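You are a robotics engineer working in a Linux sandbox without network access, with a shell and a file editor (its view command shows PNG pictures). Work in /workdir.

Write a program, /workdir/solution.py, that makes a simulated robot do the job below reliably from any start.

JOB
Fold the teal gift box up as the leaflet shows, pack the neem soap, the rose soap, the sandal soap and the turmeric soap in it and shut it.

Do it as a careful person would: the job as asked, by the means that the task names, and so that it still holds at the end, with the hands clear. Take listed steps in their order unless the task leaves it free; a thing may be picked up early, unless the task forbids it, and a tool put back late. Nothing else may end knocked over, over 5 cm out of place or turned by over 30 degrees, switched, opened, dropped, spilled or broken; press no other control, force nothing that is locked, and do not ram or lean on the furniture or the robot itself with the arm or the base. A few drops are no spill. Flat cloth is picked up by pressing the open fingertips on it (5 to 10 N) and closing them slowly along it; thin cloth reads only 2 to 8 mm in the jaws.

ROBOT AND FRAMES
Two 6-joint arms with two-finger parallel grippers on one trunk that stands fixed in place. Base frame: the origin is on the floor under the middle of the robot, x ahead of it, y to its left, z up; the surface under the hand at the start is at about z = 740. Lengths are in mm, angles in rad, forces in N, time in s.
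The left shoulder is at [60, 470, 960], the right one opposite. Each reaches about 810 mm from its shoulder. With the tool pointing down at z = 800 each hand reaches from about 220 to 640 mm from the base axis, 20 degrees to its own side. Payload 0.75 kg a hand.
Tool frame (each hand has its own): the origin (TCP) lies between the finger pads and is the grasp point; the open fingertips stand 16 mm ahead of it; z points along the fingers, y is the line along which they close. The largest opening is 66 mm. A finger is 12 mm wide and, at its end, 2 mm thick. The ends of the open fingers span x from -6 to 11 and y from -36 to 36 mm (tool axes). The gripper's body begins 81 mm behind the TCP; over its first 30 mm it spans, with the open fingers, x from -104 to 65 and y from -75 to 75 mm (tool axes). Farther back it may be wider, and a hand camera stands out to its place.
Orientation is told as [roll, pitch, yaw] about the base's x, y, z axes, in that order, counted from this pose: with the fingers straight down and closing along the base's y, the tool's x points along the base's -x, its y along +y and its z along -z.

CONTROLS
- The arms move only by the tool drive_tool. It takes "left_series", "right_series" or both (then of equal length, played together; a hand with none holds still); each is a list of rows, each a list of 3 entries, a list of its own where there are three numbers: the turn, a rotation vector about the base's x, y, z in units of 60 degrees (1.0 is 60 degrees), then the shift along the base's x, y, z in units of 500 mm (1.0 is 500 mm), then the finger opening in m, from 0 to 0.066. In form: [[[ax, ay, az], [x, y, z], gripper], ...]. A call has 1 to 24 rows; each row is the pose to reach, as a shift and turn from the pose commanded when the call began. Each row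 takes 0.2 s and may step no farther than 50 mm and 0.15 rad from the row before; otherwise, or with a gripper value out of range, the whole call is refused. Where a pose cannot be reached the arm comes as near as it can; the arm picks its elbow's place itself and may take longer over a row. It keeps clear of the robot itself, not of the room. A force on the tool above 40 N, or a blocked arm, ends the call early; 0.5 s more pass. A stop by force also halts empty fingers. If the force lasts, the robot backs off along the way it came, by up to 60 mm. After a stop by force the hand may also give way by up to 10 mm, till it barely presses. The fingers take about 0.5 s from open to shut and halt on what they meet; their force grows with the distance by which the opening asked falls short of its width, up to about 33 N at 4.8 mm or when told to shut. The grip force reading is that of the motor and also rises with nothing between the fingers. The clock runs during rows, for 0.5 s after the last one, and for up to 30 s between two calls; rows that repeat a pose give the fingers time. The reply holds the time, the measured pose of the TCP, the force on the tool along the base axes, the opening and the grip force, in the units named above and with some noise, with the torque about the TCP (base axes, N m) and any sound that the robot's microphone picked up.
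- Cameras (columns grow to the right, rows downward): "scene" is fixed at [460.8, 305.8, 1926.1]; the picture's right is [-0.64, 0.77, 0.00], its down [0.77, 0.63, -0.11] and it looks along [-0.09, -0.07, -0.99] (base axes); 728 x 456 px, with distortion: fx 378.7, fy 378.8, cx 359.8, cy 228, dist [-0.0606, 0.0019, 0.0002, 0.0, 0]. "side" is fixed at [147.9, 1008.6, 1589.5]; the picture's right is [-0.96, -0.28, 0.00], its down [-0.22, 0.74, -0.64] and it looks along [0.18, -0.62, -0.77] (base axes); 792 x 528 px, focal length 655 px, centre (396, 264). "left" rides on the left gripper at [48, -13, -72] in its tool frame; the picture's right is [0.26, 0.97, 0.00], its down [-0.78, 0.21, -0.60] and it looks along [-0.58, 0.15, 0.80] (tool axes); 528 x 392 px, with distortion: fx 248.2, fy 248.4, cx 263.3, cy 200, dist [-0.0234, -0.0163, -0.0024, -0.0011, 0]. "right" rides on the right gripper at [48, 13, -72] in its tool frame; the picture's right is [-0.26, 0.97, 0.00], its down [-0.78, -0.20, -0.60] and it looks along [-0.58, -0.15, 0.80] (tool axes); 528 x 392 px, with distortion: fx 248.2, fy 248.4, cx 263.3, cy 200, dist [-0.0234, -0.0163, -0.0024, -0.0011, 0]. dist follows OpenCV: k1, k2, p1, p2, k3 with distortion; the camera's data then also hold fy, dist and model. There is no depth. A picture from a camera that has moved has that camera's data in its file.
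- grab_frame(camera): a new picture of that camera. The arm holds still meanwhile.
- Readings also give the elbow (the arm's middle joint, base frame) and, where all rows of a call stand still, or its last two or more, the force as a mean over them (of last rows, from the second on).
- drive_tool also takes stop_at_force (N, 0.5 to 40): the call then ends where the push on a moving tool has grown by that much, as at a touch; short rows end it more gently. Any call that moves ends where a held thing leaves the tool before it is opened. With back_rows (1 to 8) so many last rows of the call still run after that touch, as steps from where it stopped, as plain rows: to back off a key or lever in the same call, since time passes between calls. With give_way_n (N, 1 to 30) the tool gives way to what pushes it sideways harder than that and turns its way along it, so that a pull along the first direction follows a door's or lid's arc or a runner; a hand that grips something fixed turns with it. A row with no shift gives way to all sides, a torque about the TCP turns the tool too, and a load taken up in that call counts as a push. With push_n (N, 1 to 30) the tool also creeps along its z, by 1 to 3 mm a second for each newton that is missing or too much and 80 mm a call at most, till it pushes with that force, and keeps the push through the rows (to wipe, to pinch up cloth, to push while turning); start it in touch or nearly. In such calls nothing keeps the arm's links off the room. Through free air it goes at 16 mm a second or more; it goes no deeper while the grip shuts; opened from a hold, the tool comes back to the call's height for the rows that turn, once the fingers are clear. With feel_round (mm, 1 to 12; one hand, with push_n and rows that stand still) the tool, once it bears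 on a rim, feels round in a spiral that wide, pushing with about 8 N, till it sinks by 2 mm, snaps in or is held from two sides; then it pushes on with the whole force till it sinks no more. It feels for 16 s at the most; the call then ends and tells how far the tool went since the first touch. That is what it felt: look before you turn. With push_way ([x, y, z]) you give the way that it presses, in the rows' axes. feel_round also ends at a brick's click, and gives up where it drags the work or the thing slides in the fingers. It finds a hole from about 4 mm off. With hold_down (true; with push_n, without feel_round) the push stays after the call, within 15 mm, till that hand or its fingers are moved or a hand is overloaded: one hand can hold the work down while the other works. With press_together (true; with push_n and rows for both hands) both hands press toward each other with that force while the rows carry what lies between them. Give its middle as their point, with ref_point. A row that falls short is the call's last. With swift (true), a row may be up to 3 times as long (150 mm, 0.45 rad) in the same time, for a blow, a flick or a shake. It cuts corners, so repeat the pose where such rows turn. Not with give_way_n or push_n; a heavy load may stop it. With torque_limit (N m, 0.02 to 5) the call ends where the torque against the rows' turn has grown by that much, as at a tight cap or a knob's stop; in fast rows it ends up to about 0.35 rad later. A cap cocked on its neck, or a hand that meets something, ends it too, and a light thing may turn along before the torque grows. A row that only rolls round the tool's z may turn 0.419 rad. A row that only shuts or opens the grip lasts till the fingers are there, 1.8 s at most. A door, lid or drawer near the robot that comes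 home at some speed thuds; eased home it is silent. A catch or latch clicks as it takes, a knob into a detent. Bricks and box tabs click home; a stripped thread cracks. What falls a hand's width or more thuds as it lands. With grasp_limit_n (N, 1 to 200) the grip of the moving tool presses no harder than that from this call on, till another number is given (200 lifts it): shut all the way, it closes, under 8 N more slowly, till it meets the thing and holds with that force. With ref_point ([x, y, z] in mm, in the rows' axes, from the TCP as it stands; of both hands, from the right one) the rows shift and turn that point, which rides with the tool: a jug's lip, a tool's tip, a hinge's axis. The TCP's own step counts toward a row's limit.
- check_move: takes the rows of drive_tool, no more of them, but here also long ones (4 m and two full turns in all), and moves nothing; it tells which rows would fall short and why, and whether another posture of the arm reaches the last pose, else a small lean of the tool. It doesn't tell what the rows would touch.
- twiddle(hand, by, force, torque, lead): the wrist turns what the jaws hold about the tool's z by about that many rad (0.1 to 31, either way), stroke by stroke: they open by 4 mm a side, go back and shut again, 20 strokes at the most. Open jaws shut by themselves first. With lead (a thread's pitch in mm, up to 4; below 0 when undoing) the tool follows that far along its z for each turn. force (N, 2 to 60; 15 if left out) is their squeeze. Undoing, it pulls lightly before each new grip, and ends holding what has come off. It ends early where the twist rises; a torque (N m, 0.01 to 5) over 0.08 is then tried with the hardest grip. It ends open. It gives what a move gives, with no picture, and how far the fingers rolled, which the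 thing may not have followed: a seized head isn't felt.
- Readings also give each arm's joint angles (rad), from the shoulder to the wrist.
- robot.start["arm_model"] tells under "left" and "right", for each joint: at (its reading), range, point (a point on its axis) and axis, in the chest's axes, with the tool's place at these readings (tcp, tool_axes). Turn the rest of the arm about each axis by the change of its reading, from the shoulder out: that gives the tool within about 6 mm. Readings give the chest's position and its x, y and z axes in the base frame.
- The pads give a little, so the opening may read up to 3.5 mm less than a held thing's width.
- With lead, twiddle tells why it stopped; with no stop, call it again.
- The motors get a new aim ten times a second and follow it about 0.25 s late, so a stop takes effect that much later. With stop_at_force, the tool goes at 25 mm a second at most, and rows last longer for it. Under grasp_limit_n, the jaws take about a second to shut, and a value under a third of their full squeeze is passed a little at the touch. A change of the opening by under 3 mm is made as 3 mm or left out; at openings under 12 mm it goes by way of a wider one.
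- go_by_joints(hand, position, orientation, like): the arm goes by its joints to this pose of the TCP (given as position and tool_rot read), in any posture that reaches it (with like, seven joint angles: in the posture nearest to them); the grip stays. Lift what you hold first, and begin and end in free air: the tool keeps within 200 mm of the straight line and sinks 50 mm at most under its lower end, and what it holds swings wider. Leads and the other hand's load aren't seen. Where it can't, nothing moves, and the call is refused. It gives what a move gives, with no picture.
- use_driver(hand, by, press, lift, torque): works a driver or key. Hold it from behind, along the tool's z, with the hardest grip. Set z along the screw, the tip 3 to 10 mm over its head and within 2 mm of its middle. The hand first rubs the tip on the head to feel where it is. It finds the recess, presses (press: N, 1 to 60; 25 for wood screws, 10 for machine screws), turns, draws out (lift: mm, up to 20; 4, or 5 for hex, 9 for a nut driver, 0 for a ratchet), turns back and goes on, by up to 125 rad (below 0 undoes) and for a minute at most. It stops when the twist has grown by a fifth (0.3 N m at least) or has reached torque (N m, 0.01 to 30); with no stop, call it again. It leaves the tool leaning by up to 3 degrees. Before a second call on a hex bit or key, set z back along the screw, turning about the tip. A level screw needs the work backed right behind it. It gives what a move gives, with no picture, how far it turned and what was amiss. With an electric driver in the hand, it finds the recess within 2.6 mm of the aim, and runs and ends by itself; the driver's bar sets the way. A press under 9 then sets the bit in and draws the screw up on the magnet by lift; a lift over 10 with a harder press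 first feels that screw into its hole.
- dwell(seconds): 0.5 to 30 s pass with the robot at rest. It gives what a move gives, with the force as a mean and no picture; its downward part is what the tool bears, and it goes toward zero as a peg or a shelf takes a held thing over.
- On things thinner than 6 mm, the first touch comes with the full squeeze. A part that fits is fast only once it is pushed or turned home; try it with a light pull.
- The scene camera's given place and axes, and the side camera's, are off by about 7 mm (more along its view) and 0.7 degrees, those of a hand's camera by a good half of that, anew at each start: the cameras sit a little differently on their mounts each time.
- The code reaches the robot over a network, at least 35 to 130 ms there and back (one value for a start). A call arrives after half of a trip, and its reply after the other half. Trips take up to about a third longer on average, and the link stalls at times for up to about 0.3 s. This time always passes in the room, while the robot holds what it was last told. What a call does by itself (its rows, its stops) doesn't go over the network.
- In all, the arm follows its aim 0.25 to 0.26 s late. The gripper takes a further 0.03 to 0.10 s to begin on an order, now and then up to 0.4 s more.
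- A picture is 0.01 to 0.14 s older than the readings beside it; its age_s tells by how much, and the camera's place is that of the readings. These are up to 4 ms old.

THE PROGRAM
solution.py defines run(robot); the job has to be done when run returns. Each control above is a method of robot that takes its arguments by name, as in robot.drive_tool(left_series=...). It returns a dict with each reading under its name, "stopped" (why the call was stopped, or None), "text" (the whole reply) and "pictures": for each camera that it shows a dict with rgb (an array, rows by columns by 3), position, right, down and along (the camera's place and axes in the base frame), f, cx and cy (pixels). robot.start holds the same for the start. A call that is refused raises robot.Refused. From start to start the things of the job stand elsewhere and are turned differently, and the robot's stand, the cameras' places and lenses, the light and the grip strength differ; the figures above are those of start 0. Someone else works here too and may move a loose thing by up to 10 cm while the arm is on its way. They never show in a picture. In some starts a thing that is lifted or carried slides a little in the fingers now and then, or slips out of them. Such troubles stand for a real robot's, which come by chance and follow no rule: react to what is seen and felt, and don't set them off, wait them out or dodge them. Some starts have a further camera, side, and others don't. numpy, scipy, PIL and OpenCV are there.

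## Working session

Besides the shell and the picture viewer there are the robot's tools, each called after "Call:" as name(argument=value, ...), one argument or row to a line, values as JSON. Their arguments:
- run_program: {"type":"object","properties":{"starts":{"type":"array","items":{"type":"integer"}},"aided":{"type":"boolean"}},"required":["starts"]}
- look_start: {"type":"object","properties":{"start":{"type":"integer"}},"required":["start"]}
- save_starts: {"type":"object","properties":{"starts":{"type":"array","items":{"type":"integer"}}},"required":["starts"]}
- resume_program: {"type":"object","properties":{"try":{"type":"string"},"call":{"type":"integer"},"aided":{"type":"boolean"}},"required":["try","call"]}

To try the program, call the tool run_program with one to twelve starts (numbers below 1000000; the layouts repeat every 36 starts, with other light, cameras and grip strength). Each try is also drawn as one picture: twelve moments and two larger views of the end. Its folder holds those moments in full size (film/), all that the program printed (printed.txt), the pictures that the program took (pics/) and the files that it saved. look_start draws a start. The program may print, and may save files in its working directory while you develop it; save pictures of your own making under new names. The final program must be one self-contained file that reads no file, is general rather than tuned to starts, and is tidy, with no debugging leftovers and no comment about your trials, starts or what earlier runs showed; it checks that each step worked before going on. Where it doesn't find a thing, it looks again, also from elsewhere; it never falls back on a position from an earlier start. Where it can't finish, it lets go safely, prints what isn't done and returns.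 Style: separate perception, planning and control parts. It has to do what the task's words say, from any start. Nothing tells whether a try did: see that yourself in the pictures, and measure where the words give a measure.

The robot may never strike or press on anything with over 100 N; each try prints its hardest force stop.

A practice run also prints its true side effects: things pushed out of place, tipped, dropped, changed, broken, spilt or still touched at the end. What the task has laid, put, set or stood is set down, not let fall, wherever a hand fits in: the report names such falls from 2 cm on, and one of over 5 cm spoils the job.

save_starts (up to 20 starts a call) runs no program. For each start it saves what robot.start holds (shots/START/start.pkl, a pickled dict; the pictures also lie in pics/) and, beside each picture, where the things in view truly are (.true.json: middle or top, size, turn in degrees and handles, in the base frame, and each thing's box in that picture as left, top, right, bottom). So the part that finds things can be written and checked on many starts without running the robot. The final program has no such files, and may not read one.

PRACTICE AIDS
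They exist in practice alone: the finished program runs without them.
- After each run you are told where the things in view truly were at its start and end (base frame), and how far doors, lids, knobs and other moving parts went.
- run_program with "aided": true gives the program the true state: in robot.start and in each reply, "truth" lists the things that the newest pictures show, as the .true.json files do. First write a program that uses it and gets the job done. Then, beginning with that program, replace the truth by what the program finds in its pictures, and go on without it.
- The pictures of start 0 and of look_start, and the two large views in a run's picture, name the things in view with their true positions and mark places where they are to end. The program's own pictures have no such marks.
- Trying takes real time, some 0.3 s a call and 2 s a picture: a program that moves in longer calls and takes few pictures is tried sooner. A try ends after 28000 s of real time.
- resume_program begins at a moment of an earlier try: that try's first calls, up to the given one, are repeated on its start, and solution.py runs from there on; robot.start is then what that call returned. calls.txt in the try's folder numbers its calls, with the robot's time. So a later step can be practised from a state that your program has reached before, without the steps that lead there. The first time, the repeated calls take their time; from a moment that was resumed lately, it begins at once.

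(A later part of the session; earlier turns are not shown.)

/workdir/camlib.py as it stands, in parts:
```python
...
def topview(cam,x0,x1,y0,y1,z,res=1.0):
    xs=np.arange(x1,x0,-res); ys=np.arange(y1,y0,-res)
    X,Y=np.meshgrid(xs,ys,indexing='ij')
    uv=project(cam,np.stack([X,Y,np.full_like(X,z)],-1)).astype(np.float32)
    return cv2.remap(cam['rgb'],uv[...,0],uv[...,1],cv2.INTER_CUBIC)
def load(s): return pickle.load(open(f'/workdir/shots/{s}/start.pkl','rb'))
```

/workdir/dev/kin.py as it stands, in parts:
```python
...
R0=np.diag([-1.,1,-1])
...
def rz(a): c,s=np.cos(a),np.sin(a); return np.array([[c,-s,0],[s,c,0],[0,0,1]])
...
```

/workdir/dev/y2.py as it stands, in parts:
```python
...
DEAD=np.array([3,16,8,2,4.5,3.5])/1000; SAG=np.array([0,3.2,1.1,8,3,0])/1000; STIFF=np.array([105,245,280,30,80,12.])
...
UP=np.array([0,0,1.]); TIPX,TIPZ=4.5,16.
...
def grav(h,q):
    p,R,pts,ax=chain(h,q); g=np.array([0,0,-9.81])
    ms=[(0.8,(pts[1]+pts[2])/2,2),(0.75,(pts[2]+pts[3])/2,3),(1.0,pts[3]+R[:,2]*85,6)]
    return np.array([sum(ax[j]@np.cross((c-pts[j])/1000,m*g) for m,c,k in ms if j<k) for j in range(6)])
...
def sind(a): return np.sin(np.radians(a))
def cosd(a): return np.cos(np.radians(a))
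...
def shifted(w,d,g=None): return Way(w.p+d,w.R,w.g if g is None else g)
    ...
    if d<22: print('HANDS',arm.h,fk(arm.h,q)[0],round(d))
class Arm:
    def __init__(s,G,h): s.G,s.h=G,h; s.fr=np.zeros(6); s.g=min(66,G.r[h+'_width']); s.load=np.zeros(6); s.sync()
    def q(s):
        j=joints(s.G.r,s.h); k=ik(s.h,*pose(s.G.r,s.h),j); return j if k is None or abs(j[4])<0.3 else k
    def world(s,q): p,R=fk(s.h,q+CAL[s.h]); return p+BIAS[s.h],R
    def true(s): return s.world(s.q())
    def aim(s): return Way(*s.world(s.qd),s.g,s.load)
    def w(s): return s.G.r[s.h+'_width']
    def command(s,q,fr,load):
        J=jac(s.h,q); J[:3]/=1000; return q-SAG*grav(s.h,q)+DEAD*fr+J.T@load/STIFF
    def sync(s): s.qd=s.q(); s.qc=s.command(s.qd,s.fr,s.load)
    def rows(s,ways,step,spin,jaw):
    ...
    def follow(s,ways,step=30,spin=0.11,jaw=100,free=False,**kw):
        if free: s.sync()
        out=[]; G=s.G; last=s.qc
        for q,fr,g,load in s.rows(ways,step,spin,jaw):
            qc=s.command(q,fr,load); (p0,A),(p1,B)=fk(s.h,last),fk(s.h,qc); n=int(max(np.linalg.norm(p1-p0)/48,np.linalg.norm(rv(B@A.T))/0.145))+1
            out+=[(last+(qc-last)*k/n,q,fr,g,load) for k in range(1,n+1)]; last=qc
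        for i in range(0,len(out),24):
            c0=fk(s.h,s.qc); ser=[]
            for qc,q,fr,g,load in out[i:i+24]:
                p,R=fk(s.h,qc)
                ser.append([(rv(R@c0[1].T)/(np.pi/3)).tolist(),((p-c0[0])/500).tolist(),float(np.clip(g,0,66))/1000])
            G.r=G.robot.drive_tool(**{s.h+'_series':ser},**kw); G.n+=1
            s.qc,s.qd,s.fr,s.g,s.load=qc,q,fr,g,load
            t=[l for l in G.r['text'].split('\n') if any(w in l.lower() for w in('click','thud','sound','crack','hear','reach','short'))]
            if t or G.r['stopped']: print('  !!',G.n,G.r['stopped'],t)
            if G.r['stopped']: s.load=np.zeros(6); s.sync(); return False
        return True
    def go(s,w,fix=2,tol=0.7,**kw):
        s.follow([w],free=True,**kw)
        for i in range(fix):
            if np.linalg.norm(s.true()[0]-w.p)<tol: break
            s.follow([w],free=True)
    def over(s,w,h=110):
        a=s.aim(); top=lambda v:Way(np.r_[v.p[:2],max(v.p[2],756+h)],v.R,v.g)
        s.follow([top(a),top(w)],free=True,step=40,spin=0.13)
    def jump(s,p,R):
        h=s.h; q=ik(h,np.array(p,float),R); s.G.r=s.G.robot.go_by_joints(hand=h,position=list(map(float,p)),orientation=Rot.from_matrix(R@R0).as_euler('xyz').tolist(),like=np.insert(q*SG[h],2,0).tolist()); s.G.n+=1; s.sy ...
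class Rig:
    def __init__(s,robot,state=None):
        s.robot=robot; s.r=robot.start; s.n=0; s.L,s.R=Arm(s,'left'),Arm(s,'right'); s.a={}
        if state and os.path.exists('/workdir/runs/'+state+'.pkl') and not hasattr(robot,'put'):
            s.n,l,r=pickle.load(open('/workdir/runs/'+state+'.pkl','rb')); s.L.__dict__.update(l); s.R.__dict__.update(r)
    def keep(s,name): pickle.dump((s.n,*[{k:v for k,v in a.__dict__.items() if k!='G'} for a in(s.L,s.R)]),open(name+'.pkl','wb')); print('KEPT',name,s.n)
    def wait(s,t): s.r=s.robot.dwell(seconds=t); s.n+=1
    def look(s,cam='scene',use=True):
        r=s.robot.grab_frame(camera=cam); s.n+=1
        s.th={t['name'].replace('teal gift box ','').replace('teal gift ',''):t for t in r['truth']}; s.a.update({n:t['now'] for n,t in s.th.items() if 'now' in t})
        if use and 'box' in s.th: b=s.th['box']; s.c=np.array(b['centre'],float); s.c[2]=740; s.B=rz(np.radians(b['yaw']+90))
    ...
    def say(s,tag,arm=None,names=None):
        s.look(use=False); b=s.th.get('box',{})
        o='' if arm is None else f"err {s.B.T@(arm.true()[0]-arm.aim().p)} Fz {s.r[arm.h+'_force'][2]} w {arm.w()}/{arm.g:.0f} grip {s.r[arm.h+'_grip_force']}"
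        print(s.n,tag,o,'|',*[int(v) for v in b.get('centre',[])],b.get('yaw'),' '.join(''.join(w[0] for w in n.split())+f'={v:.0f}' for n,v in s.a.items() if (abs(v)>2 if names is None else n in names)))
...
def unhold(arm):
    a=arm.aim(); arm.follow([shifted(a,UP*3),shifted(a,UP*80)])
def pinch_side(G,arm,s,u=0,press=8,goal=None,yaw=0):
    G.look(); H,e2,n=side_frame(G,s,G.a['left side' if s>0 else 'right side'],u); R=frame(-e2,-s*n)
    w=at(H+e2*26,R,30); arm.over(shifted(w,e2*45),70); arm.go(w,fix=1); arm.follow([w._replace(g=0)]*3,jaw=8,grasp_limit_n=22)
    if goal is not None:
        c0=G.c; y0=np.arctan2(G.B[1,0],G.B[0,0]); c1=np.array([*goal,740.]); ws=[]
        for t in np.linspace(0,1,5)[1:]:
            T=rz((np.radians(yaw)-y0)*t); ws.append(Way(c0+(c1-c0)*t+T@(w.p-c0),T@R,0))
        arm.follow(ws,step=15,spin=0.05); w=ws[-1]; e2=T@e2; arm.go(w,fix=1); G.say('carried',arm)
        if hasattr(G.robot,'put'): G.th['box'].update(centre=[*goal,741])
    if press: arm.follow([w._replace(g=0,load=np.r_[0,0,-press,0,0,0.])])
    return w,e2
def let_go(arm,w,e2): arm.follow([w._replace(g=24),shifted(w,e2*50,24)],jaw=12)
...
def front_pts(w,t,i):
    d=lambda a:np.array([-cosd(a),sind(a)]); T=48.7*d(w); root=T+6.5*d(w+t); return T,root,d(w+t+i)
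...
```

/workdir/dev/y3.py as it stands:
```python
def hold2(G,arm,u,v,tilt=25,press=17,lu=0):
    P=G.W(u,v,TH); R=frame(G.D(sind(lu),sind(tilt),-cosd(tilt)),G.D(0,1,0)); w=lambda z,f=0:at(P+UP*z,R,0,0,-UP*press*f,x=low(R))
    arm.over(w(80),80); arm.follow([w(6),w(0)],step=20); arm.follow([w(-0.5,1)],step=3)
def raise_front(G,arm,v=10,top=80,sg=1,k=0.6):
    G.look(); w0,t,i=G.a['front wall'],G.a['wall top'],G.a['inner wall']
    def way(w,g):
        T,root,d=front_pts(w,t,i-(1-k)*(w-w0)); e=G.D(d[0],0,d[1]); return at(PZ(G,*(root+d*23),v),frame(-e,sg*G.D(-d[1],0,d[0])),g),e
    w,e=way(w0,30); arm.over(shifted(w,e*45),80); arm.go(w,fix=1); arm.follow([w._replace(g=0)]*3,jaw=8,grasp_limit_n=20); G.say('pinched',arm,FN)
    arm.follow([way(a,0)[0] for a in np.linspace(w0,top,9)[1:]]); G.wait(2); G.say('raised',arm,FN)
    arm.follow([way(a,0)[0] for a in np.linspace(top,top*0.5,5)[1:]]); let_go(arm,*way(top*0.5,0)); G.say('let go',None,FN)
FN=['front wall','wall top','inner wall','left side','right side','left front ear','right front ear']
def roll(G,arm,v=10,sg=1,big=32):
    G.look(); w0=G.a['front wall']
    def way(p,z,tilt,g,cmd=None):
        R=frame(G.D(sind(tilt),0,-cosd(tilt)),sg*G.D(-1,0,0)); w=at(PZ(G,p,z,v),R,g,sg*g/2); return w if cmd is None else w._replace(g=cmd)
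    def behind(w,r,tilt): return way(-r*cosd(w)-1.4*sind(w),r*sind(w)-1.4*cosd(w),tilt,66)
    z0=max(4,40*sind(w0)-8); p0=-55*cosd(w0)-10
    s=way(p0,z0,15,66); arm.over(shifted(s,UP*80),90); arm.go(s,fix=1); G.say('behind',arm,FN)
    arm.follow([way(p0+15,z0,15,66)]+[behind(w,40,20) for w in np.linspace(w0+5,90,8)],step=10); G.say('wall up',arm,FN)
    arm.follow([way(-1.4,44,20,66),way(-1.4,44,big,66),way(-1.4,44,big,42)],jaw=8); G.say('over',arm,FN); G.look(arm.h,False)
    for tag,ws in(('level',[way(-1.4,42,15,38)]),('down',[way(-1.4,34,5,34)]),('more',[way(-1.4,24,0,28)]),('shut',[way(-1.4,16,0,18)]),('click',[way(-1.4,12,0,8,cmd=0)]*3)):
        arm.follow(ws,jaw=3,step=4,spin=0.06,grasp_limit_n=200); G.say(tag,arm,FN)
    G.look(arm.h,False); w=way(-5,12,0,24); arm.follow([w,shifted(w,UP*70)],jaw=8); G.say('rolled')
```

```bash
cd /workdir/dev; cat > e23.py <<'EOF'
def run(robot):
    G=Rig(robot,'035_start9/creased')
    if hasattr(robot,'put'): G.R.jump([330,-250,930],R0); G.L.jump([300,100,900],rz(np.pi/2)@R0)
    G.L.follow([shifted(G.L.aim(),np.array([0,80,60.]))]); G.L.jump([300,200,920],rz(-np.pi/2)@R0)
    h=pinch_side(G,G.R,-1,u=0,press=0,goal=(395,85),yaw=-15); let_go(G.R,*h)
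    if hasattr(robot,'put'): G.th['box'].update(yaw=-105)
    G.look(); hold2(G,G.R,22,-50); G.say('held',G.R); G.keep('held')
    raise_front(G,G.L,v=25,top=68,sg=-1,k=0.35); G.keep("raised")
    if hasattr(robot,'put'): G.th['front wall']['now']=33
    roll(G,G.L,v=20,sg=-1); unhold(G.R); G.say('end'); G.keep('rolled')
EOF
cat kin.py y2.py y3.py e23.py > ../solution.py; left_side=66 right_side=72 inner_wall=73 wall_top=9 python3 mock.py 9 0 439 101 2>&1 | grep -v "^[0-9]" | tail -20
```

```text
HANDS left [341.4 115.4 772.3] 8
HANDS left [340.7 115.6 771.8] 8
HANDS left [340.  115.8 771.2] 8
HANDS left [339.4 116.  770.6] 9
HANDS left [338.7 116.1 770. ] 9
HANDS left [338.  116.3 769.5] 9
HANDS left [337.3 116.5 768.9] 10
HANDS left [337.3 116.5 768.9] 10
HANDS left [337.3 116.5 768.9] 10
HANDS left [338.4 116.2 768.9] 9
HANDS left [339.4 115.9 768.9] 8
HANDS left [340.5 115.7 768.9] 7
HANDS left [341.5 115.4 768.9] 6
HANDS left [341.5 115.4 792.2] 7
HANDS left [341.5 115.4 815.6] 13
HANDS right [405.9  23.3 785.2] 12
HANDS right [405.9  23.3 810.8] 6
HANDS right [405.9  23.3 836.5] 8
KEPT rolled 56
mock ok 31 calls 46 s
```

```bash
cd /workdir/dev; sed -i 's/def roll(G,arm,v=10,sg=1,big=32):/def roll(G,arm,v=10,sg=1,big=32,lean=8):/; s/R=frame(G.D(sind(tilt),0,-cosd(tilt)),sg\*G.D(-1,0,0)); w=at/R=frame(G.D(sind(tilt),-sind(lean),-cosd(tilt)),sg*G.D(-cosd(tilt),0,-sind(tilt))); w=at/' y3.py; sed -i 's/hold2(G,G.R,22,-50)/hold2(G,G.R,25,-52)/; s/raise_front(G,G.L,v=25/raise_front(G,G.L,v=45/; s/roll(G,G.L,v=20,sg=-1); unhold/roll(G,G.L,v=30,sg=-1); G.L.follow([shifted(G.L.aim(),np.array([-30,80,30.]))]); unhold/' e23.py
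cat kin.py y2.py y3.py e23.py > ../solution.py; left_side=66 right_side=72 inner_wall=73 wall_top=9 python3 mock.py 9 0 439 101 2>&1 | grep -v "^[0-9]" | tail -20
```

```text
KEPT held 19
KEPT raised 31
KEPT rolled 57
mock ok 32 calls 47 s
```

Call:
resume_program(
  try="035_start9",
  call=258,
  aided=true,
)

```text
start 9: the program ran to its end; ended at 411 s after 57 calls; force stops 0; side effects: none; picture: runs/036_start9/film.png
truly, at the start (base frame, mm): teal gift box middle [342.0, 49.0, 741.0], turned -95.0 degrees; neem soap middle [480.0, -239.0, 754.0], turned -100.0 degrees; teal gift box inside top [344.0, 49.0, 743.0], turned -95.0 degrees; rose soap middle [399.0, -220.0, 754.0], turned -105.0 degrees; sandal soap middle [457.0, -340.0, 754.0], turned -107.0 degrees; turmeric soap middle [375.0, -321.0, 754.0], turned -101.0 degrees; teal gift box back wall middle [433.0, 41.0, 741.0], turned to 0.0 degrees (shut 90.0, open 0.0); guest soap tray middle [428.0, -280.0, 747.0], turned 167.0 degrees; teal gift box right side middle [331.0, -76.0, 741.0], turned to 0.0 degrees (shut 90.0, open 0.0); teal gift box front wall middle [252.0, 56.0, 741.0], turned to -0.0 degrees (shut 90.0, open 0.0); teal gift box right back ear middle [421.0, -84.0, 741.0], turned to 0.0 degrees (shut 90.0, open 0.0); teal gift box wall top middle [224.0, 59.0, 741.0], turned to -0.0 degrees (shut 90.0, open 0.0); teal gift box right front ear middle [239.0, -68.0, 741.0], turned to -0.0 degrees (shut 90.0, open 0.0); teal gift box left side middle [353.0, 174.0, 741.0], turned to -0.0 degrees (shut 90.0, open 0.0); teal gift box inner wall middle [198.0, 61.0, 741.0], turned to 0.0 degrees (shut 90.0, open 0.0); teal gift box lid middle [518.0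, 34.0, 741.0], turned to 0.0 degrees (shut 90.0, open 0.0)
truly, at the end (base frame, mm): teal gift box middle [391.0, 88.0, 742.0], turned -105.0 degrees; neem soap middle [480.0, -239.0, 754.0], turned -100.0 degrees; teal gift box inside top [393.0, 88.0, 743.0], turned -105.0 degrees; rose soap middle [399.0, -220.0, 754.0], turned -105.0 degrees; sandal soap middle [457.0, -340.0, 754.0], turned -107.0 degrees; turmeric soap middle [375.0, -321.0, 754.0], turned -101.0 degrees; teal gift box inner wall middle [303.0, 111.0, 802.0], turned to 73.1 degrees (shut 90.0, open 0.0); teal gift box wall top middle [293.0, 113.0, 779.0], turned to 3.0 degrees (shut 90.0, open 0.0); teal gift box left front ear middle [349.0, 184.0, 774.0], turned to 87.0 degrees (shut 90.0, open 0.0); teal gift box front wall middle [311.0, 109.0, 759.0], turned to 46.9 degrees (shut 90.0, open 0.0); teal gift box right back ear middle [435.0, -8.0, 771.0], turned to 83.1 degrees (shut 90.0, open 0.0); teal gift box right side middle [364.0, -16.0, 765.0], turned to 75.7 degrees (shut 90.0, open 0.0); teal gift box right front ear middle [308.0, 28.0, 772.0], turned to 85.8 degrees (shut 90.0, open 0.0); teal gift box left side middle [419.0, 194.0, 764.0], turned to 69.6 degrees (shut 90.0, open 0.0); teal gift box back wall middle [479.0, 65.0, 742.0], turned to 0.1 degrees (shut 90.0, open 0.0); teal gift box left back ear middle [476.0, 153.0, 773.0], turned to 84.3 degrees (shut 90.0, open 0.0)
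truly, parts that move: teal gift box back wall turns from 90 (shut) to 0 (open) degrees: 0 at the start, -0.3 to 12.6 on the way, 0.1 at the end; teal gift box right side turns from 90 (shut) to 0 (open) degrees: 0 at the start, 0 to 75.7 on the way, 75.7 at the end; teal gift box front wall turns from 90 (shut) to 0 (open) degrees: -0 at the start, -2.2 to 85.2 on the way, 46.9 at the end; teal gift box right back ear turns from 90 (shut) to 0 (open) degrees: 0 at the start, 0 to 83.7 on the way, 83.1 at the end; teal gift box wall top turns from 90 (shut) to 0 (open) degrees: -0 at the start, -3.3 to 21.6 on the way, 3 at the end; teal gift box right front ear turns from 90 (shut) to 0 (open) degrees: -0 at the start, -0 to 108 on the way, 85.8 at the end; teal gift box left side turns from 90 (shut) to 0 (open) degrees: -0 at the start, -0 to 71.6 on the way, 69.6 at the end; teal gift box inner wall turns from 90 (shut) to 0 (open) degrees: 0 at the start, 0 to 131 on the way, 73.1 at the end
13 carried err [-2.6  0.7 -1.5] Fz -8.5 w 1.9/0 grip 20.0 | 393 84 743 -105.0 lfe=86 iw=73 wt=9 ls=65 rfe=85 lbe=84 rs=72 rbe=83
19 held err [ 2.6 -0.6  0.4] Fz 14.3 w 0.0/0 grip 3.7 | 393 84 741 -104.0 lfe=86 iw=73 wt=9 ls=65 rfe=85 lbe=84 rs=72 rbe=83
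KEPT held 19
25 pinched err [ 0.5 -0.2 -0.5] Fz -1.0 w 2.3/0 grip 20.2 | 392 85 741 -104.0 lfe=86 iw=71 wt=8 ls=65 fw=1 rfe=85 rs=72
28 raised err [-5.3 -0.9 -1.6] Fz -1.6 w 2.3/0 grip 19.8 | 392 85 743 -104.0 lfe=86 iw=40 wt=6 ls=65 fw=59 rfe=85 rs=72
31 let go  | 392 84 741 -104.0 lfe=86 iw=58 wt=6 ls=65 fw=29 rfe=85 rs=72
KEPT raised 31
36 behind err [ 0.1 -0.8 -0.2] Fz 3.8 w 66.1/66 grip 0.1 | 392 84 741 -104.0 lfe=86 iw=58 wt=6 ls=65 fw=29 rfe=85 rs=72
38 wall up err [-5.7 -2.  -2.8] Fz 4.5 w 66.1/66 grip 0.0 | 392 84 741 -104.0 lfe=86 iw=58 wt=6 ls=65 fw=78 rfe=85 rs=72
40 over err [-7.  -1.  -5.7] Fz -1.2 w 47.5/42 grip 18.0 | 395 84 741 -105.0 lfe=87 iw=79 wt=2 ls=65 fw=66 rfe=86 rs=72
43 level err [-0.9  0.  -1.3] Fz 0.8 w 45.2/38 grip 32.2 | 397 83 742 -106.0 lfe=98 iw=93 wt=-3 ls=66 fw=72 rfe=88 rs=72
45 down err [ 5.3 -1.1  7.3] Fz 6.5 w 45.2/34 grip 31.9 | 396 83 741 -106.0 lfe=112 iw=93 wt=-3 ls=68 fw=81 rfe=102 rs=73
47 more err [11.  -1.  17.5] Fz 17.8 w 45.2/28 grip 32.3 | 396 83 741 -106.0 lfe=118 iw=93 wt=-3 ls=70 fw=85 rfe=108 rs=74
49 shut err [16.1 -1.4 24.6] Fz 29.7 w 45.2/18 grip 31.9 | 396 83 741 -106.0 lfe=119 iw=94 wt=-3 ls=71 fw=85 rfe=108 rs=75
51 click err [20.3 -1.2 27.8] Fz 29.6 w 44.8/0 grip 31.0 | 396 83 741 -106.0 lfe=119 iw=95 wt=-3 ls=72 fw=84 rfe=107 rs=75
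54 rolled  | 389 90 756 -104.0 lfe=89 iw=92 wt=4 ls=70 fw=62 rfe=86 lbe=84 rs=76 bw=12 rbe=83
  !! 55 stopped in row 1 (left hand): the held thing left the tool; the commanded pose is now the measured one []
57 end  | 391 88 742 -105.0 lfe=87 iw=73 wt=3 ls=70 fw=47 rfe=86 lbe=84 rs=76 rbe=83
KEPT rolled 57
```

```bash
cd /workdir/dev; python3 - <<'EOF'
s=open('y2.py').read()
s=s.replace("return q-SAG*grav(s.h,q)+DEAD*fr+J.T@load/STIFF","return q-SAG*grav(s.h,q)+DEAD*fr+J.T@load/STIFF+s.extra")
s=s.replace("def sync(s): s.qd=s.q();","def trim(s,n=1,most=0.03):\n        for i in range(n): s.extra=np.clip(s.extra+s.qd-s.q(),-most,most); s.follow([s.aim()])\n    def sync(s): s.extra=np.zeros(6); s.qd=s.q();")
open('y2.py','w').write(s)
s=open('y3.py').read()
i=s.index("    z0=max(4")
s=s[:i]+'''    z0=max(4,40*sind(w0)-10); p0=-56*cosd(w0)-10
    s=way(p0,z0,25,66); arm.over(shifted(s,UP*80),90); arm.go(s,fix=1); G.say('behind',arm,FN)
    arm.follow([way(p0+18,z0,25,66)]+[behind(w,40,25) for w in np.linspace(w0+8,90,8)]+[way(0,44,25,66),way(0,44,big,66)],step=10); G.say('wall up',arm,FN); arm.trim(); G.say('trim',arm,FN)
    arm.follow([way(0,44,big,38)],jaw=8,grasp_limit_n=12); G.say('over',arm,FN); G.look(arm.h,False)
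    for tag,ws in(('level',[way(0,42,15,36)]),('down',[way(0,34,5,32)]),('more',[way(0,24,0,26)]),('shut',[way(0,18,0,17)])):
        arm.follow(ws,jaw=3,step=4,spin=0.06); G.say(tag,arm,FN)
    arm.follow([way(0,14,0,8,cmd=0)]*3,grasp_limit_n=200); G.say('click',arm,FN)
    G.look(arm.h,False); w=way(-7,14,0,24); arm.follow([w,shifted(w,UP*70)],jaw=8); G.say('rolled')
'''
s=s.replace('big=32','big=45')
open('y3.py','w').write(s)
EOF
cat > e23.py <<'EOF'
def run(robot):
    G=Rig(robot,'036_start9/held')
    if hasattr(robot,'put'): G.R.jump([330,-250,930],R0); G.L.jump([300,200,920],rz(-np.pi/2)@R0); G.th=0; G.look(); G.th['box'].update(yaw=-105); G.look(); hold2(G,G.R,25,-52)
    raise_front(G,G.L,v=45,top=50,sg=-1,k=0.6); G.keep("raised")
    if hasattr(robot,'put'): G.th['front wall']['now']=18
    roll(G,G.L,v=30,sg=-1); G.L.follow([shifted(G.L.aim(),np.array([-30,80,30.]))]); unhold(G.R); G.say('end'); G.keep('rolled')
EOF
cat kin.py y2.py y3.py e23.py > ../solution.py; left_side=66 right_side=72 inner_wall=73 wall_top=9 python3 mock.py 9 0 393 85 2>&1 | grep -v "^[0-9]" | tail -20
```

```text
KEPT raised 19
KEPT rolled 47
mock ok 24 calls 38 s
```

Call:
resume_program(
  try="036_start9",
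  call=277,
  aided=true,
)

```text
start 9: the program ran to its end; ended at 421 s after 47 calls; force stops 2, the hardest at 46 N; side effects: none; picture: runs/037_start9/film.png
truly, at the start (base frame, mm): teal gift box middle [342.0, 49.0, 741.0], turned -95.0 degrees; neem soap middle [480.0, -239.0, 754.0], turned -100.0 degrees; teal gift box inside top [344.0, 49.0, 743.0], turned -95.0 degrees; rose soap middle [399.0, -220.0, 754.0], turned -105.0 degrees; sandal soap middle [457.0, -340.0, 754.0], turned -107.0 degrees; turmeric soap middle [375.0, -321.0, 754.0], turned -101.0 degrees; teal gift box back wall middle [433.0, 41.0, 741.0], turned to 0.0 degrees (shut 90.0, open 0.0); guest soap tray middle [428.0, -280.0, 747.0], turned 167.0 degrees; teal gift box right side middle [331.0, -76.0, 741.0], turned to 0.0 degrees (shut 90.0, open 0.0); teal gift box front wall middle [252.0, 56.0, 741.0], turned to -0.0 degrees (shut 90.0, open 0.0); teal gift box right back ear middle [421.0, -84.0, 741.0], turned to 0.0 degrees (shut 90.0, open 0.0); teal gift box wall top middle [224.0, 59.0, 741.0], turned to -0.0 degrees (shut 90.0, open 0.0); teal gift box right front ear middle [239.0, -68.0, 741.0], turned to -0.0 degrees (shut 90.0, open 0.0); teal gift box left side middle [353.0, 174.0, 741.0], turned to -0.0 degrees (shut 90.0, open 0.0); teal gift box inner wall middle [198.0, 61.0, 741.0], turned to 0.0 degrees (shut 90.0, open 0.0); teal gift box lid middle [518.0, 34.0, 741.0], turned to 0.0 degrees (shut 90.0, open 0.0)
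truly, at the end (base frame, mm): teal gift box middle [382.0, 39.0, 742.0], turned -103.0 degrees; neem soap middle [480.0, -239.0, 754.0], turned -100.0 degrees; teal gift box inside top [383.0, 39.0, 743.0], turned -103.0 degrees; rose soap middle [399.0, -220.0, 754.0], turned -105.0 degrees; sandal soap middle [457.0, -340.0, 754.0], turned -107.0 degrees; turmeric soap middle [375.0, -321.0, 754.0], turned -101.0 degrees; teal gift box right back ear middle [427.0, -55.0, 771.0], turned to 83.1 degrees (shut 90.0, open 0.0); teal gift box left front ear middle [337.0, 134.0, 774.0], turned to 85.8 degrees (shut 90.0, open 0.0); teal gift box right side middle [357.0, -66.0, 765.0], turned to 75.8 degrees (shut 90.0, open 0.0); teal gift box inner wall middle [303.0, 58.0, 803.0], turned to 73.3 degrees (shut 90.0, open 0.0); teal gift box right front ear middle [300.0, -23.0, 772.0], turned to 85.8 degrees (shut 90.0, open 0.0); teal gift box wall top middle [288.0, 61.0, 784.0], turned to 8.7 degrees (shut 90.0, open 0.0); teal gift box back wall middle [470.0, 18.0, 742.0], turned to 0.0 degrees (shut 90.0, open 0.0); teal gift box front wall middle [303.0, 58.0, 761.0], turned to 54.5 degrees (shut 90.0, open 0.0); teal gift box left back ear middle [465.0, 106.0, 773.0], turned to 84.3 degrees (shut 90.0, open 0.0); teal gift box left side middle [407.0, 146.0, 764.0], turned to 70.0 degrees (shut 90.0, open 0.0)
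truly, parts that move: teal gift box back wall turns from 90 (shut) to 0 (open) degrees: 0 at the start, -0.3 to 0.4 on the way, 0 at the end; teal gift box right side turns from 90 (shut) to 0 (open) degrees: 0 at the start, 0 to 75.9 on the way, 75.8 at the end; teal gift box front wall turns from 90 (shut) to 0 (open) degrees: -0 at the start, -0 to 96.8 on the way, 54.5 at the end; teal gift box right back ear turns from 90 (shut) to 0 (open) degrees: 0 at the start, 0 to 83.2 on the way, 83.1 at the end; teal gift box wall top turns from 90 (shut) to 0 (open) degrees: -0 at the start, -0 to 11.2 on the way, 8.7 at the end; teal gift box right front ear turns from 90 (shut) to 0 (open) degrees: -0 at the start, -0 to 121.6 on the way, 85.8 at the end; teal gift box left side turns from 90 (shut) to 0 (open) degrees: -0 at the start, -0 to 75.7 on the way, 70 at the end; teal gift box inner wall turns from 90 (shut) to 0 (open) degrees: 0 at the start, 0 to 73.6 on the way, 73.3 at the end
13 pinched err [ 0.8  0.3 -0.9] Fz 0.3 w 2.3/0 grip 20.1 | 379 40 741 -103.0 lfe=86 ls=65 iw=71 wt=8 fw=1 rs=66 rfe=85
16 raised err [-2.  -0.1 -2.7] Fz -1.6 w 2.3/0 grip 19.8 | 379 40 742 -103.0 lfe=86 ls=65 iw=57 wt=8 fw=46 rs=66 rfe=85
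19 let go  | 379 40 741 -103.0 lfe=86 ls=65 iw=62 wt=8 fw=22 rs=66 rfe=85
KEPT raised 19
CLEAR left [282.5  90.8 774.8] -4 48
  !! 22 None ["left hand out of reach, approached as far as the arm can: row 3 (row 3: the arm would meet the robot's body; short by 14.0 mm and 0.0 rad)"]
CLEAR left [282.5  90.8 774.8] -4 48
  !! 23 None ["left hand out of reach, approached as far as the arm can: row 1 (row 1: the arm would meet the robot's body; short by 13.0 mm and 0.0 rad)"]
24 behind err [ 0.2 -1.  13. ] Fz 5.3 w 65.7/66 grip 0.1 | 379 40 741 -103.0 lfe=86 ls=65 iw=62 wt=8 fw=22 rs=66 rfe=85
26 wall up err [-2.3 -1.2 13.1] Fz 5.3 w 66.1/66 grip 0.2 | 381 39 741 -103.0 lfe=90 ls=65 iw=61 wt=8 fw=80 rs=67 rfe=89
28 trim err [-0.4 -1.3 13.4] Fz 18.7 w 64.6/66 grip 0.1 | 381 39 741 -103.0 lfe=95 ls=65 iw=61 wt=8 fw=84 rs=67 rfe=94
30 over err [ 5.5 -1.5 14.3] Fz 17.9 w 39.5/38 grip 0.0 | 381 39 741 -103.0 lfe=103 ls=66 iw=60 wt=8 fw=89 rs=68 rfe=102
33 level err [ 7.5 -2.2 15.3] Fz 13.1 w 36.5/36 grip 0.1 | 381 39 741 -103.0 lfe=108 ls=68 iw=64 wt=8 fw=91 rs=69 rfe=107
35 down err [12.4 -1.7 23. ] Fz 15.6 w 33.1/32 grip 3.9 | 381 39 741 -103.0 lfe=118 ls=72 iw=67 wt=8 fw=96 rs=73 rfe=116
37 more err [18.1 -1.  34. ] Fz 24.7 w 27.0/26 grip 4.5 | 381 39 741 -103.0 lfe=121 ls=73 iw=69 wt=8 fw=97 rs=74 rfe=118
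  !! 38 stopped in row 4 (left hand): the force on the tool passed its limit at 43 N (the readings are from after the stop); the commanded pose is now the measured one []
39 shut err [0. 0. 0.] Fz 0.8 w 18.2/17 grip 0.5 | 381 39 741 -103.0 lfe=122 ls=74 iw=69 wt=11 fw=96 rs=75 rfe=122
  !! 40 stopped in row 4 (left hand): the force on the tool passed its limit at 46 N (the readings are from after the stop); the commanded pose is now the measured one []
41 click err [0. 0. 0.] Fz 1.7 w 0.4/0 grip 0.6 | 382 39 741 -103.0 lfe=122 ls=76 iw=73 wt=11 fw=95 rs=76 rfe=121
44 rolled  | 382 39 741 -103.0 lfe=86 ls=70 iw=73 wt=9 fw=54 lbe=84 rs=76 rbe=83 rfe=86
47 end  | 382 39 742 -103.0 lfe=86 ls=70 iw=73 wt=9 fw=54 lbe=84 rs=76 rbe=83 rfe=86
KEPT rolled 47
```

```bash
cd /workdir/dev; python3 - <<'EOF'
s=open('y2.py').read()
s=s.replace("not hasattr(robot,'put')","not MOCK(robot)").replace("hasattr(G.robot,'put')","MOCK(G.robot)").replace("class Arm:","MOCK=lambda r:type(r).__name__=='Mock'\nclass Arm:")
s=s.replace("if G.r['stopped']: s.load","if G.r['stopped'] or 'out of reach' in G.r['text']: s.load")
open('y2.py','w').write(s)
s=open('y3.py').read()
s=s.replace("def way(w,g):\n        T,root,d=front_pts(w,t,i-(1-k)*(w-w0))","def way(w,g,wm=None):\n        T,root,d=front_pts(w,t,i+k*((wm or w)-w0)-(w-w0))")
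s=s.replace("arm.follow([way(a,0)[0] for a in np.linspace(top,top*0.5,5)[1:]]); let_go(arm,*way(top*0.5,0))","arm.follow([way(a,0,top)[0] for a in np.linspace(top,top*0.45,5)[1:]]); let_go(arm,*way(top*0.45,0,top))")
s=s.replace("s=way(p0,z0,25,66)","s=way(p0,z0,12,66)").replace("[way(p0+18,z0,25,66)]","[way(p0+18,z0,18,66)]")
open('y3.py','w').write(s)
EOF
sed -i "s/hasattr(robot,'put')/MOCK(robot)/g" e23.py
cat kin.py y2.py y3.py e23.py > ../solution.py; left_side=66 right_side=72 inner_wall=73 wall_top=9 python3 mock.py 9 0 393 85 2>&1 | grep -v "^[0-9]" | tail -20
```

```text
KEPT raised 19
KEPT rolled 47
mock ok 24 calls 38 s
```

Call:
resume_program(
  try="036_start9",
  call=277,
  aided=true,
)

```text
start 9: the program crashed; ended at 375 s after 1 calls; force stops 0; side effects: gift box is still touched; picture: runs/038_start9/film.png
truly, at the start (base frame, mm): teal gift box middle [342.0, 49.0, 741.0], turned -95.0 degrees; neem soap middle [480.0, -239.0, 754.0], turned -100.0 degrees; teal gift box inside top [344.0, 49.0, 743.0], turned -95.0 degrees; rose soap middle [399.0, -220.0, 754.0], turned -105.0 degrees; sandal soap middle [457.0, -340.0, 754.0], turned -107.0 degrees; turmeric soap middle [375.0, -321.0, 754.0], turned -101.0 degrees; teal gift box back wall middle [433.0, 41.0, 741.0], turned to 0.0 degrees (shut 90.0, open 0.0); guest soap tray middle [428.0, -280.0, 747.0], turned 167.0 degrees; teal gift box right side middle [331.0, -76.0, 741.0], turned to 0.0 degrees (shut 90.0, open 0.0); teal gift box front wall middle [252.0, 56.0, 741.0], turned to -0.0 degrees (shut 90.0, open 0.0); teal gift box right back ear middle [421.0, -84.0, 741.0], turned to 0.0 degrees (shut 90.0, open 0.0); teal gift box wall top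 middle [224.0, 59.0, 741.0], turned to -0.0 degrees (shut 90.0, open 0.0); teal gift box right front ear middle [239.0, -68.0, 741.0], turned to -0.0 degrees (shut 90.0, open 0.0); teal gift box left side middle [353.0, 174.0, 741.0], turned to -0.0 degrees (shut 90.0, open 0.0); teal gift box inner wall middle [198.0, 61.0, 741.0], turned to 0.0 degrees (shut 90.0, open 0.0); teal gift box lid middle [518.0, 34.0, 741.0], turned to 0.0 degrees (shut 90.0, open 0.0)
truly, at the end (base frame, mm): teal gift box middle [393.0, 84.0, 741.0], turned -104.0 degrees; neem soap middle [480.0, -239.0, 754.0], turned -100.0 degrees; teal gift box inside top [395.0, 84.0, 743.0], turned -104.0 degrees; rose soap middle [399.0, -220.0, 754.0], turned -105.0 degrees; sandal soap middle [457.0, -340.0, 754.0], turned -107.0 degrees; turmeric soap middle [375.0, -321.0, 754.0], turned -101.0 degrees; teal gift box right back ear middle [436.0, -13.0, 773.0], turned to 83.2 degrees (shut 90.0, open 0.0); teal gift box right side middle [366.0, -21.0, 764.0], turned to 71.5 degrees (shut 90.0, open 0.0); teal gift box back wall middle [481.0, 62.0, 741.0], turned to 0.0 degrees (shut 90.0, open 0.0); teal gift box right front ear middle [309.0, 22.0, 774.0], turned to 85.2 degrees (shut 90.0, open 0.0); teal gift box front wall middle [305.0, 107.0, 742.0], turned to 0.1 degrees (shut 90.0, open 0.0); teal gift box left back ear middle [479.0, 152.0, 775.0], turned to 84.4 degrees (shut 90.0, open 0.0); teal gift box left front ear middle [351.0, 183.0, 776.0], turned to 86.4 degrees (shut 90.0, open 0.0); teal gift box lid middle [564.0, 40.0, 742.0], turned to 0.1 degrees (shut 90.0, open 0.0); teal gift box right lid wing middle [538.0, -72.0, 742.0], turned to 0.5 degrees (shut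 90.0, open 0.0); teal gift box wall top middle [279.0, 114.0, 742.0], turned to 8.7 degrees (shut 90.0, open 0.0)
truly, parts that move: teal gift box back wall turns from 90 (shut) to 0 (open) degrees: 0 at the start, 0 to 0 on the way, 0 at the end; teal gift box right side turns from 90 (shut) to 0 (open) degrees: 0 at the start, 0 to 71.5 on the way, 71.5 at the end; teal gift box front wall turns from 90 (shut) to 0 (open) degrees: -0 at the start, -0 to 0.1 on the way, 0.1 at the end; teal gift box right back ear turns from 90 (shut) to 0 (open) degrees: 0 at the start, 0 to 83.2 on the way, 83.2 at the end; teal gift box wall top turns from 90 (shut) to 0 (open) degrees: -0 at the start, -0 to 8.7 on the way, 8.7 at the end; teal gift box right front ear turns from 90 (shut) to 0 (open) degrees: -0 at the start, -0 to 85.2 on the way, 85.2 at the end; teal gift box left side turns from 90 (shut) to 0 (open) degrees: -0 at the start, -0 to -0 on the way, -0 at the end; teal gift box inner wall turns from 90 (shut) to 0 (open) degrees: 0 at the start, 0 to 0 on the way, 0 at the end
Traceback (most recent call last):
  File "solution.py", line 279, in run
    raise_front(G,G.L,v=45,top=50,sg=-1,k=0.6); G.keep("raised")
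    ~~~~~~~~~~~^^^^^^^^^^^^^^^^^^^^^^^^^^^^^^^
  File "solution.py", line 256, in raise_front
    G.look(); w0,t,i=G.a['front wall'],G.a['wall top'],G.a['inner wall']
                                                       ~~~^^^^^^^^^^^^^^
KeyError: 'inner wall'
```

```bash
cd /workdir/dev; python3 - <<'EOF'
s=open('y2.py').read()
s=s.replace("s.n,l,r=pickle.load(open('/workdir/runs/'+state+'.pkl','rb'));","s.n,l,r,*a=pickle.load(open('/workdir/runs/'+state+'.pkl','rb')); s.a=a[0] if a else {}; print('loaded',s.n);")
s=s.replace("for a in(s.L,s.R)]),open","for a in(s.L,s.R)],s.a),open")
open('y2.py','w').write(s)
EOF
sed -i "s/^    raise_front(G,G.L,v=45/    G.a.update({'inner wall':73,'wall top':9,'front wall':0}); raise_front(G,G.L,v=45/" e23.py
cat kin.py y2.py y3.py e23.py > ../solution.py; left_side=66 right_side=72 inner_wall=73 wall_top=9 python3 mock.py 9 0 393 85 2>&1 | grep -v "^[0-9]" | tail -20
```

```text
KEPT raised 19
KEPT rolled 47
mock ok 24 calls 38 s
```

Call:
resume_program(
  try="036_start9",
  call=277,
  aided=true,
)

```text
start 9: the program ran to its end; ended at 413 s after 40 calls; force stops 2, the hardest at 47 N; side effects: none; picture: runs/039_start9/film.png
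truly, at the start (base frame, mm): teal gift box middle [342.0, 49.0, 741.0], turned -95.0 degrees; neem soap middle [480.0, -239.0, 754.0], turned -100.0 degrees; teal gift box inside top [344.0, 49.0, 743.0], turned -95.0 degrees; rose soap middle [399.0, -220.0, 754.0], turned -105.0 degrees; sandal soap middle [457.0, -340.0, 754.0], turned -107.0 degrees; turmeric soap middle [375.0, -321.0, 754.0], turned -101.0 degrees; teal gift box back wall middle [433.0, 41.0, 741.0], turned to 0.0 degrees (shut 90.0, open 0.0); guest soap tray middle [428.0, -280.0, 747.0], turned 167.0 degrees; teal gift box right side middle [331.0, -76.0, 741.0], turned to 0.0 degrees (shut 90.0, open 0.0); teal gift box front wall middle [252.0, 56.0, 741.0], turned to -0.0 degrees (shut 90.0, open 0.0); teal gift box right back ear middle [421.0, -84.0, 741.0], turned to 0.0 degrees (shut 90.0, open 0.0); teal gift box wall top middle [224.0, 59.0, 741.0], turned to -0.0 degrees (shut 90.0, open 0.0); teal gift box right front ear middle [239.0, -68.0, 741.0], turned to -0.0 degrees (shut 90.0, open 0.0); teal gift box left side middle [353.0, 174.0, 741.0], turned to -0.0 degrees (shut 90.0, open 0.0); teal gift box inner wall middle [198.0, 61.0, 741.0], turned to 0.0 degrees (shut 90.0, open 0.0); teal gift box lid middle [518.0, 34.0, 741.0], turned to 0.0 degrees (shut 90.0, open 0.0)
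truly, at the end (base frame, mm): teal gift box middle [397.0, 84.0, 742.0], turned -106.0 degrees; neem soap middle [480.0, -239.0, 754.0], turned -100.0 degrees; teal gift box inside top [398.0, 83.0, 743.0], turned -106.0 degrees; rose soap middle [399.0, -220.0, 754.0], turned -105.0 degrees; sandal soap middle [457.0, -340.0, 754.0], turned -107.0 degrees; turmeric soap middle [375.0, -321.0, 754.0], turned -101.0 degrees; teal gift box right back ear middle [438.0, -12.0, 770.0], turned to 83.2 degrees (shut 90.0, open 0.0); teal gift box left front ear middle [356.0, 181.0, 774.0], turned to 84.8 degrees (shut 90.0, open 0.0); teal gift box inner wall middle [318.0, 106.0, 803.0], turned to 73.3 degrees (shut 90.0, open 0.0); teal gift box right side middle [367.0, -18.0, 765.0], turned to 78.7 degrees (shut 90.0, open 0.0); teal gift box wall top middle [303.0, 111.0, 783.0], turned to 8.8 degrees (shut 90.0, open 0.0); teal gift box back wall middle [484.0, 58.0, 741.0], turned to -0.0 degrees (shut 90.0, open 0.0); teal gift box right front ear middle [312.0, 27.0, 771.0], turned to 84.7 degrees (shut 90.0, open 0.0); teal gift box front wall middle [319.0, 106.0, 761.0], turned to 52.9 degrees (shut 90.0, open 0.0); teal gift box left back ear middle [483.0, 146.0, 773.0], turned to 84.3 degrees (shut 90.0, open 0.0); teal gift box left side middle [427.0, 189.0, 764.0], turned to 70.0 degrees (shut 90.0, open 0.0)
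truly, parts that move: teal gift box back wall turns from 90 (shut) to 0 (open) degrees: 0 at the start, 0 to 1.4 on the way, -0 at the end; teal gift box right side turns from 90 (shut) to 0 (open) degrees: 0 at the start, 0 to 78.7 on the way, 78.7 at the end; teal gift box front wall turns from 90 (shut) to 0 (open) degrees: -0 at the start, -0 to 95.5 on the way, 52.9 at the end; teal gift box right back ear turns from 90 (shut) to 0 (open) degrees: 0 at the start, 0 to 83.2 on the way, 83.2 at the end; teal gift box wall top turns from 90 (shut) to 0 (open) degrees: -0 at the start, -0 to 12.4 on the way, 8.8 at the end; teal gift box right front ear turns from 90 (shut) to 0 (open) degrees: -0 at the start, -0 to 111.5 on the way, 84.7 at the end; teal gift box left side turns from 90 (shut) to 0 (open) degrees: -0 at the start, -0 to 75.9 on the way, 70 at the end; teal gift box inner wall turns from 90 (shut) to 0 (open) degrees: 0 at the start, 0 to 77.2 on the way, 73.3 at the end
loaded 19
25 pinched err [ 0.9  1.  -1.5] Fz 0.3 w 2.3/0 grip 20.7 | 392 85 741 -104.0 iw=73 wt=7 fw=0 rs=72 rfe=85 lfe=86 ls=65
28 raised err [-3.  -0.  -1.2] Fz -1.9 w 2.3/0 grip 19.9 | 392 85 743 -104.0 iw=59 wt=7 fw=44 rs=72 rfe=85 lfe=86 ls=65
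31 let go  | 391 84 741 -104.0 iw=73 wt=8 fw=21 rs=72 rfe=85 lfe=86 ls=65
KEPT raised 31
36 behind err [ 1.2 -0.6  0.1] Fz 2.7 w 66.1/66 grip 0.1 | 391 84 741 -104.0 iw=73 wt=8 fw=21 rs=72 rfe=85 lfe=86 ls=65
38 wall up err [-2.1 -0.2 -3.7] Fz 5.0 w 66.1/66 grip 0.1 | 395 84 741 -106.0 iw=68 wt=8 fw=78 rs=72 rfe=86 lfe=90 ls=65
40 trim err [-1.8 -1.1 -3.3] Fz 1.5 w 66.1/66 grip 0.0 | 395 84 741 -106.0 iw=68 wt=8 fw=78 rs=72 rfe=86 lfe=91 ls=65
42 over err [ 0.7 -0.6  1.2] Fz 3.2 w 44.8/38 grip 1.3 | 396 84 741 -106.0 iw=66 wt=7 fw=78 rs=72 rfe=86 lfe=90 ls=65
45 level err [ 8.1 -1.9 11.3] Fz 9.9 w 35.7/36 grip 1.6 | 396 83 741 -106.0 iw=67 wt=7 fw=93 rs=74 rfe=105 lfe=114 ls=69
47 down err [13.5 -1.9 22.9] Fz 20.5 w 32.7/32 grip 0.0 | 396 83 741 -106.0 iw=66 wt=10 fw=95 rs=75 rfe=110 lfe=119 ls=71
49 more err [19.8 -1.7 34.2] Fz 30.1 w 25.8/26 grip 0.1 | 396 83 741 -106.0 iw=67 wt=12 fw=96 rs=76 rfe=112 lfe=121 ls=72
  !! 50 stopped in row 3 (left hand): the force on the tool passed its limit at 44 N (the readings are from after the stop); the commanded pose is now the measured one []
51 shut err [0. 0. 0.] Fz 0.0 w 33.1/17 grip 0.1 | 396 83 741 -106.0 iw=71 wt=11 fw=93 rs=76 rfe=108 lfe=120 ls=73
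  !! 52 stopped in row 4 (left hand): the force on the tool passed its limit at 47 N (the readings are from after the stop); the commanded pose is now the measured one []
53 click err [0. 0. 0.] Fz 0.2 w 0.0/0 grip 0.4 | 397 84 741 -107.0 iw=77 wt=12 fw=91 rs=78 rfe=96 lfe=118 ls=76
56 rolled  | 397 84 742 -106.0 iw=73 wt=9 fw=53 rbe=83 rs=79 rfe=85 lbe=84 lfe=85 ls=70
59 end  | 397 84 742 -106.0 iw=73 wt=9 fw=53 rbe=83 rs=79 rfe=85 lbe=84 lfe=85 ls=70
KEPT rolled 59
```

```bash
cd /workdir; cat camlib.py; cat dev/tops.py
```

```text
import numpy as np, cv2, json, pickle
def project(cam,P):
    P=np.asarray(P,float); d=P-np.asarray(cam['position'],float)
    z=d@np.asarray(cam['along']); x=(d@np.asarray(cam['right']))/z; y=(d@np.asarray(cam['down']))/z
    k=cam.get('dist')
    if k is not None:
        k1,k2,p1,p2,k3=k; r2=x*x+y*y; g=1+k1*r2+k2*r2*r2+k3*r2**3
        x,y=x*g+2*p1*x*y+p2*(r2+2*x*x), y*g+p1*(r2+2*y*y)+2*p2*x*y
    return np.stack([cam['f']*x+cam['cx'],cam.get('fy',cam['f'])*y+cam['cy']],-1)
def topview(cam,x0,x1,y0,y1,z,res=1.0):
    xs=np.arange(x1,x0,-res); ys=np.arange(y1,y0,-res)
    X,Y=np.meshgrid(xs,ys,indexing='ij')
    uv=project(cam,np.stack([X,Y,np.full_like(X,z)],-1)).astype(np.float32)
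    return cv2.remap(cam['rgb'],uv[...,0],uv[...,1],cv2.INTER_CUBIC)
def load(s): return pickle.load(open(f'/workdir/shots/{s}/start.pkl','rb'))
import sys; sys.path.insert(0,'..')
from camlib import *
T=[]
for s in range(36):
    c=load(s)['pictures']['scene']; im=topview(c,0,900,-520,800,740,4.2)[...,::-1].copy()
    for x in (100,200,400,600): cv2.line(im,(0,int((900-x)/4.2)),(8,int((900-x)/4.2)),(0,0,255),1)
    for y in (470,-470): cv2.circle(im,(int((800-y)/4.2),int(840/4.2)),int(598/4.2),(0,255,0),1); cv2.circle(im,(int((800-y)/4.2),int(840/4.2)),int(700/4.2),(0,255,255),1)
    cv2.putText(im,str(s),(4,16),0,0.6,(0,0,255),2); T.append(im)
cv2.imwrite('../pics/m.png',np.vstack([np.hstack(T[i:i+6]) for i in range(0,36,6)]))
```

```bash
cd /workdir/dev; cat > tops.py <<'EOF'
import sys; sys.path.insert(0,'..')
from camlib import *
T=[]; res=5.0
px=lambda x,y:(int((700-y)/res),int((850-x)/res))
for s in range(36):
    c=load(s)['pictures']['scene']; im=topview(c,50,850,-750,700,740,res)[...,::-1].copy()
    cv2.rectangle(im,px(370+137,276),px(370-137,-170),(0,0,255),1)
    cv2.circle(im,px(400,-380),int(145/res),(255,0,255),1)
    cv2.putText(im,str(s),(4,16),0,0.6,(0,0,255),2); T.append(im)
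cv2.imwrite('../pics/m.png',np.vstack([np.hstack(T[i:i+5]+[T[0]*0]*(5-len(T[i:i+5]))) for i in range(0,36,5)]))
EOF
python3 tops.py
```

```text
(no output)
```

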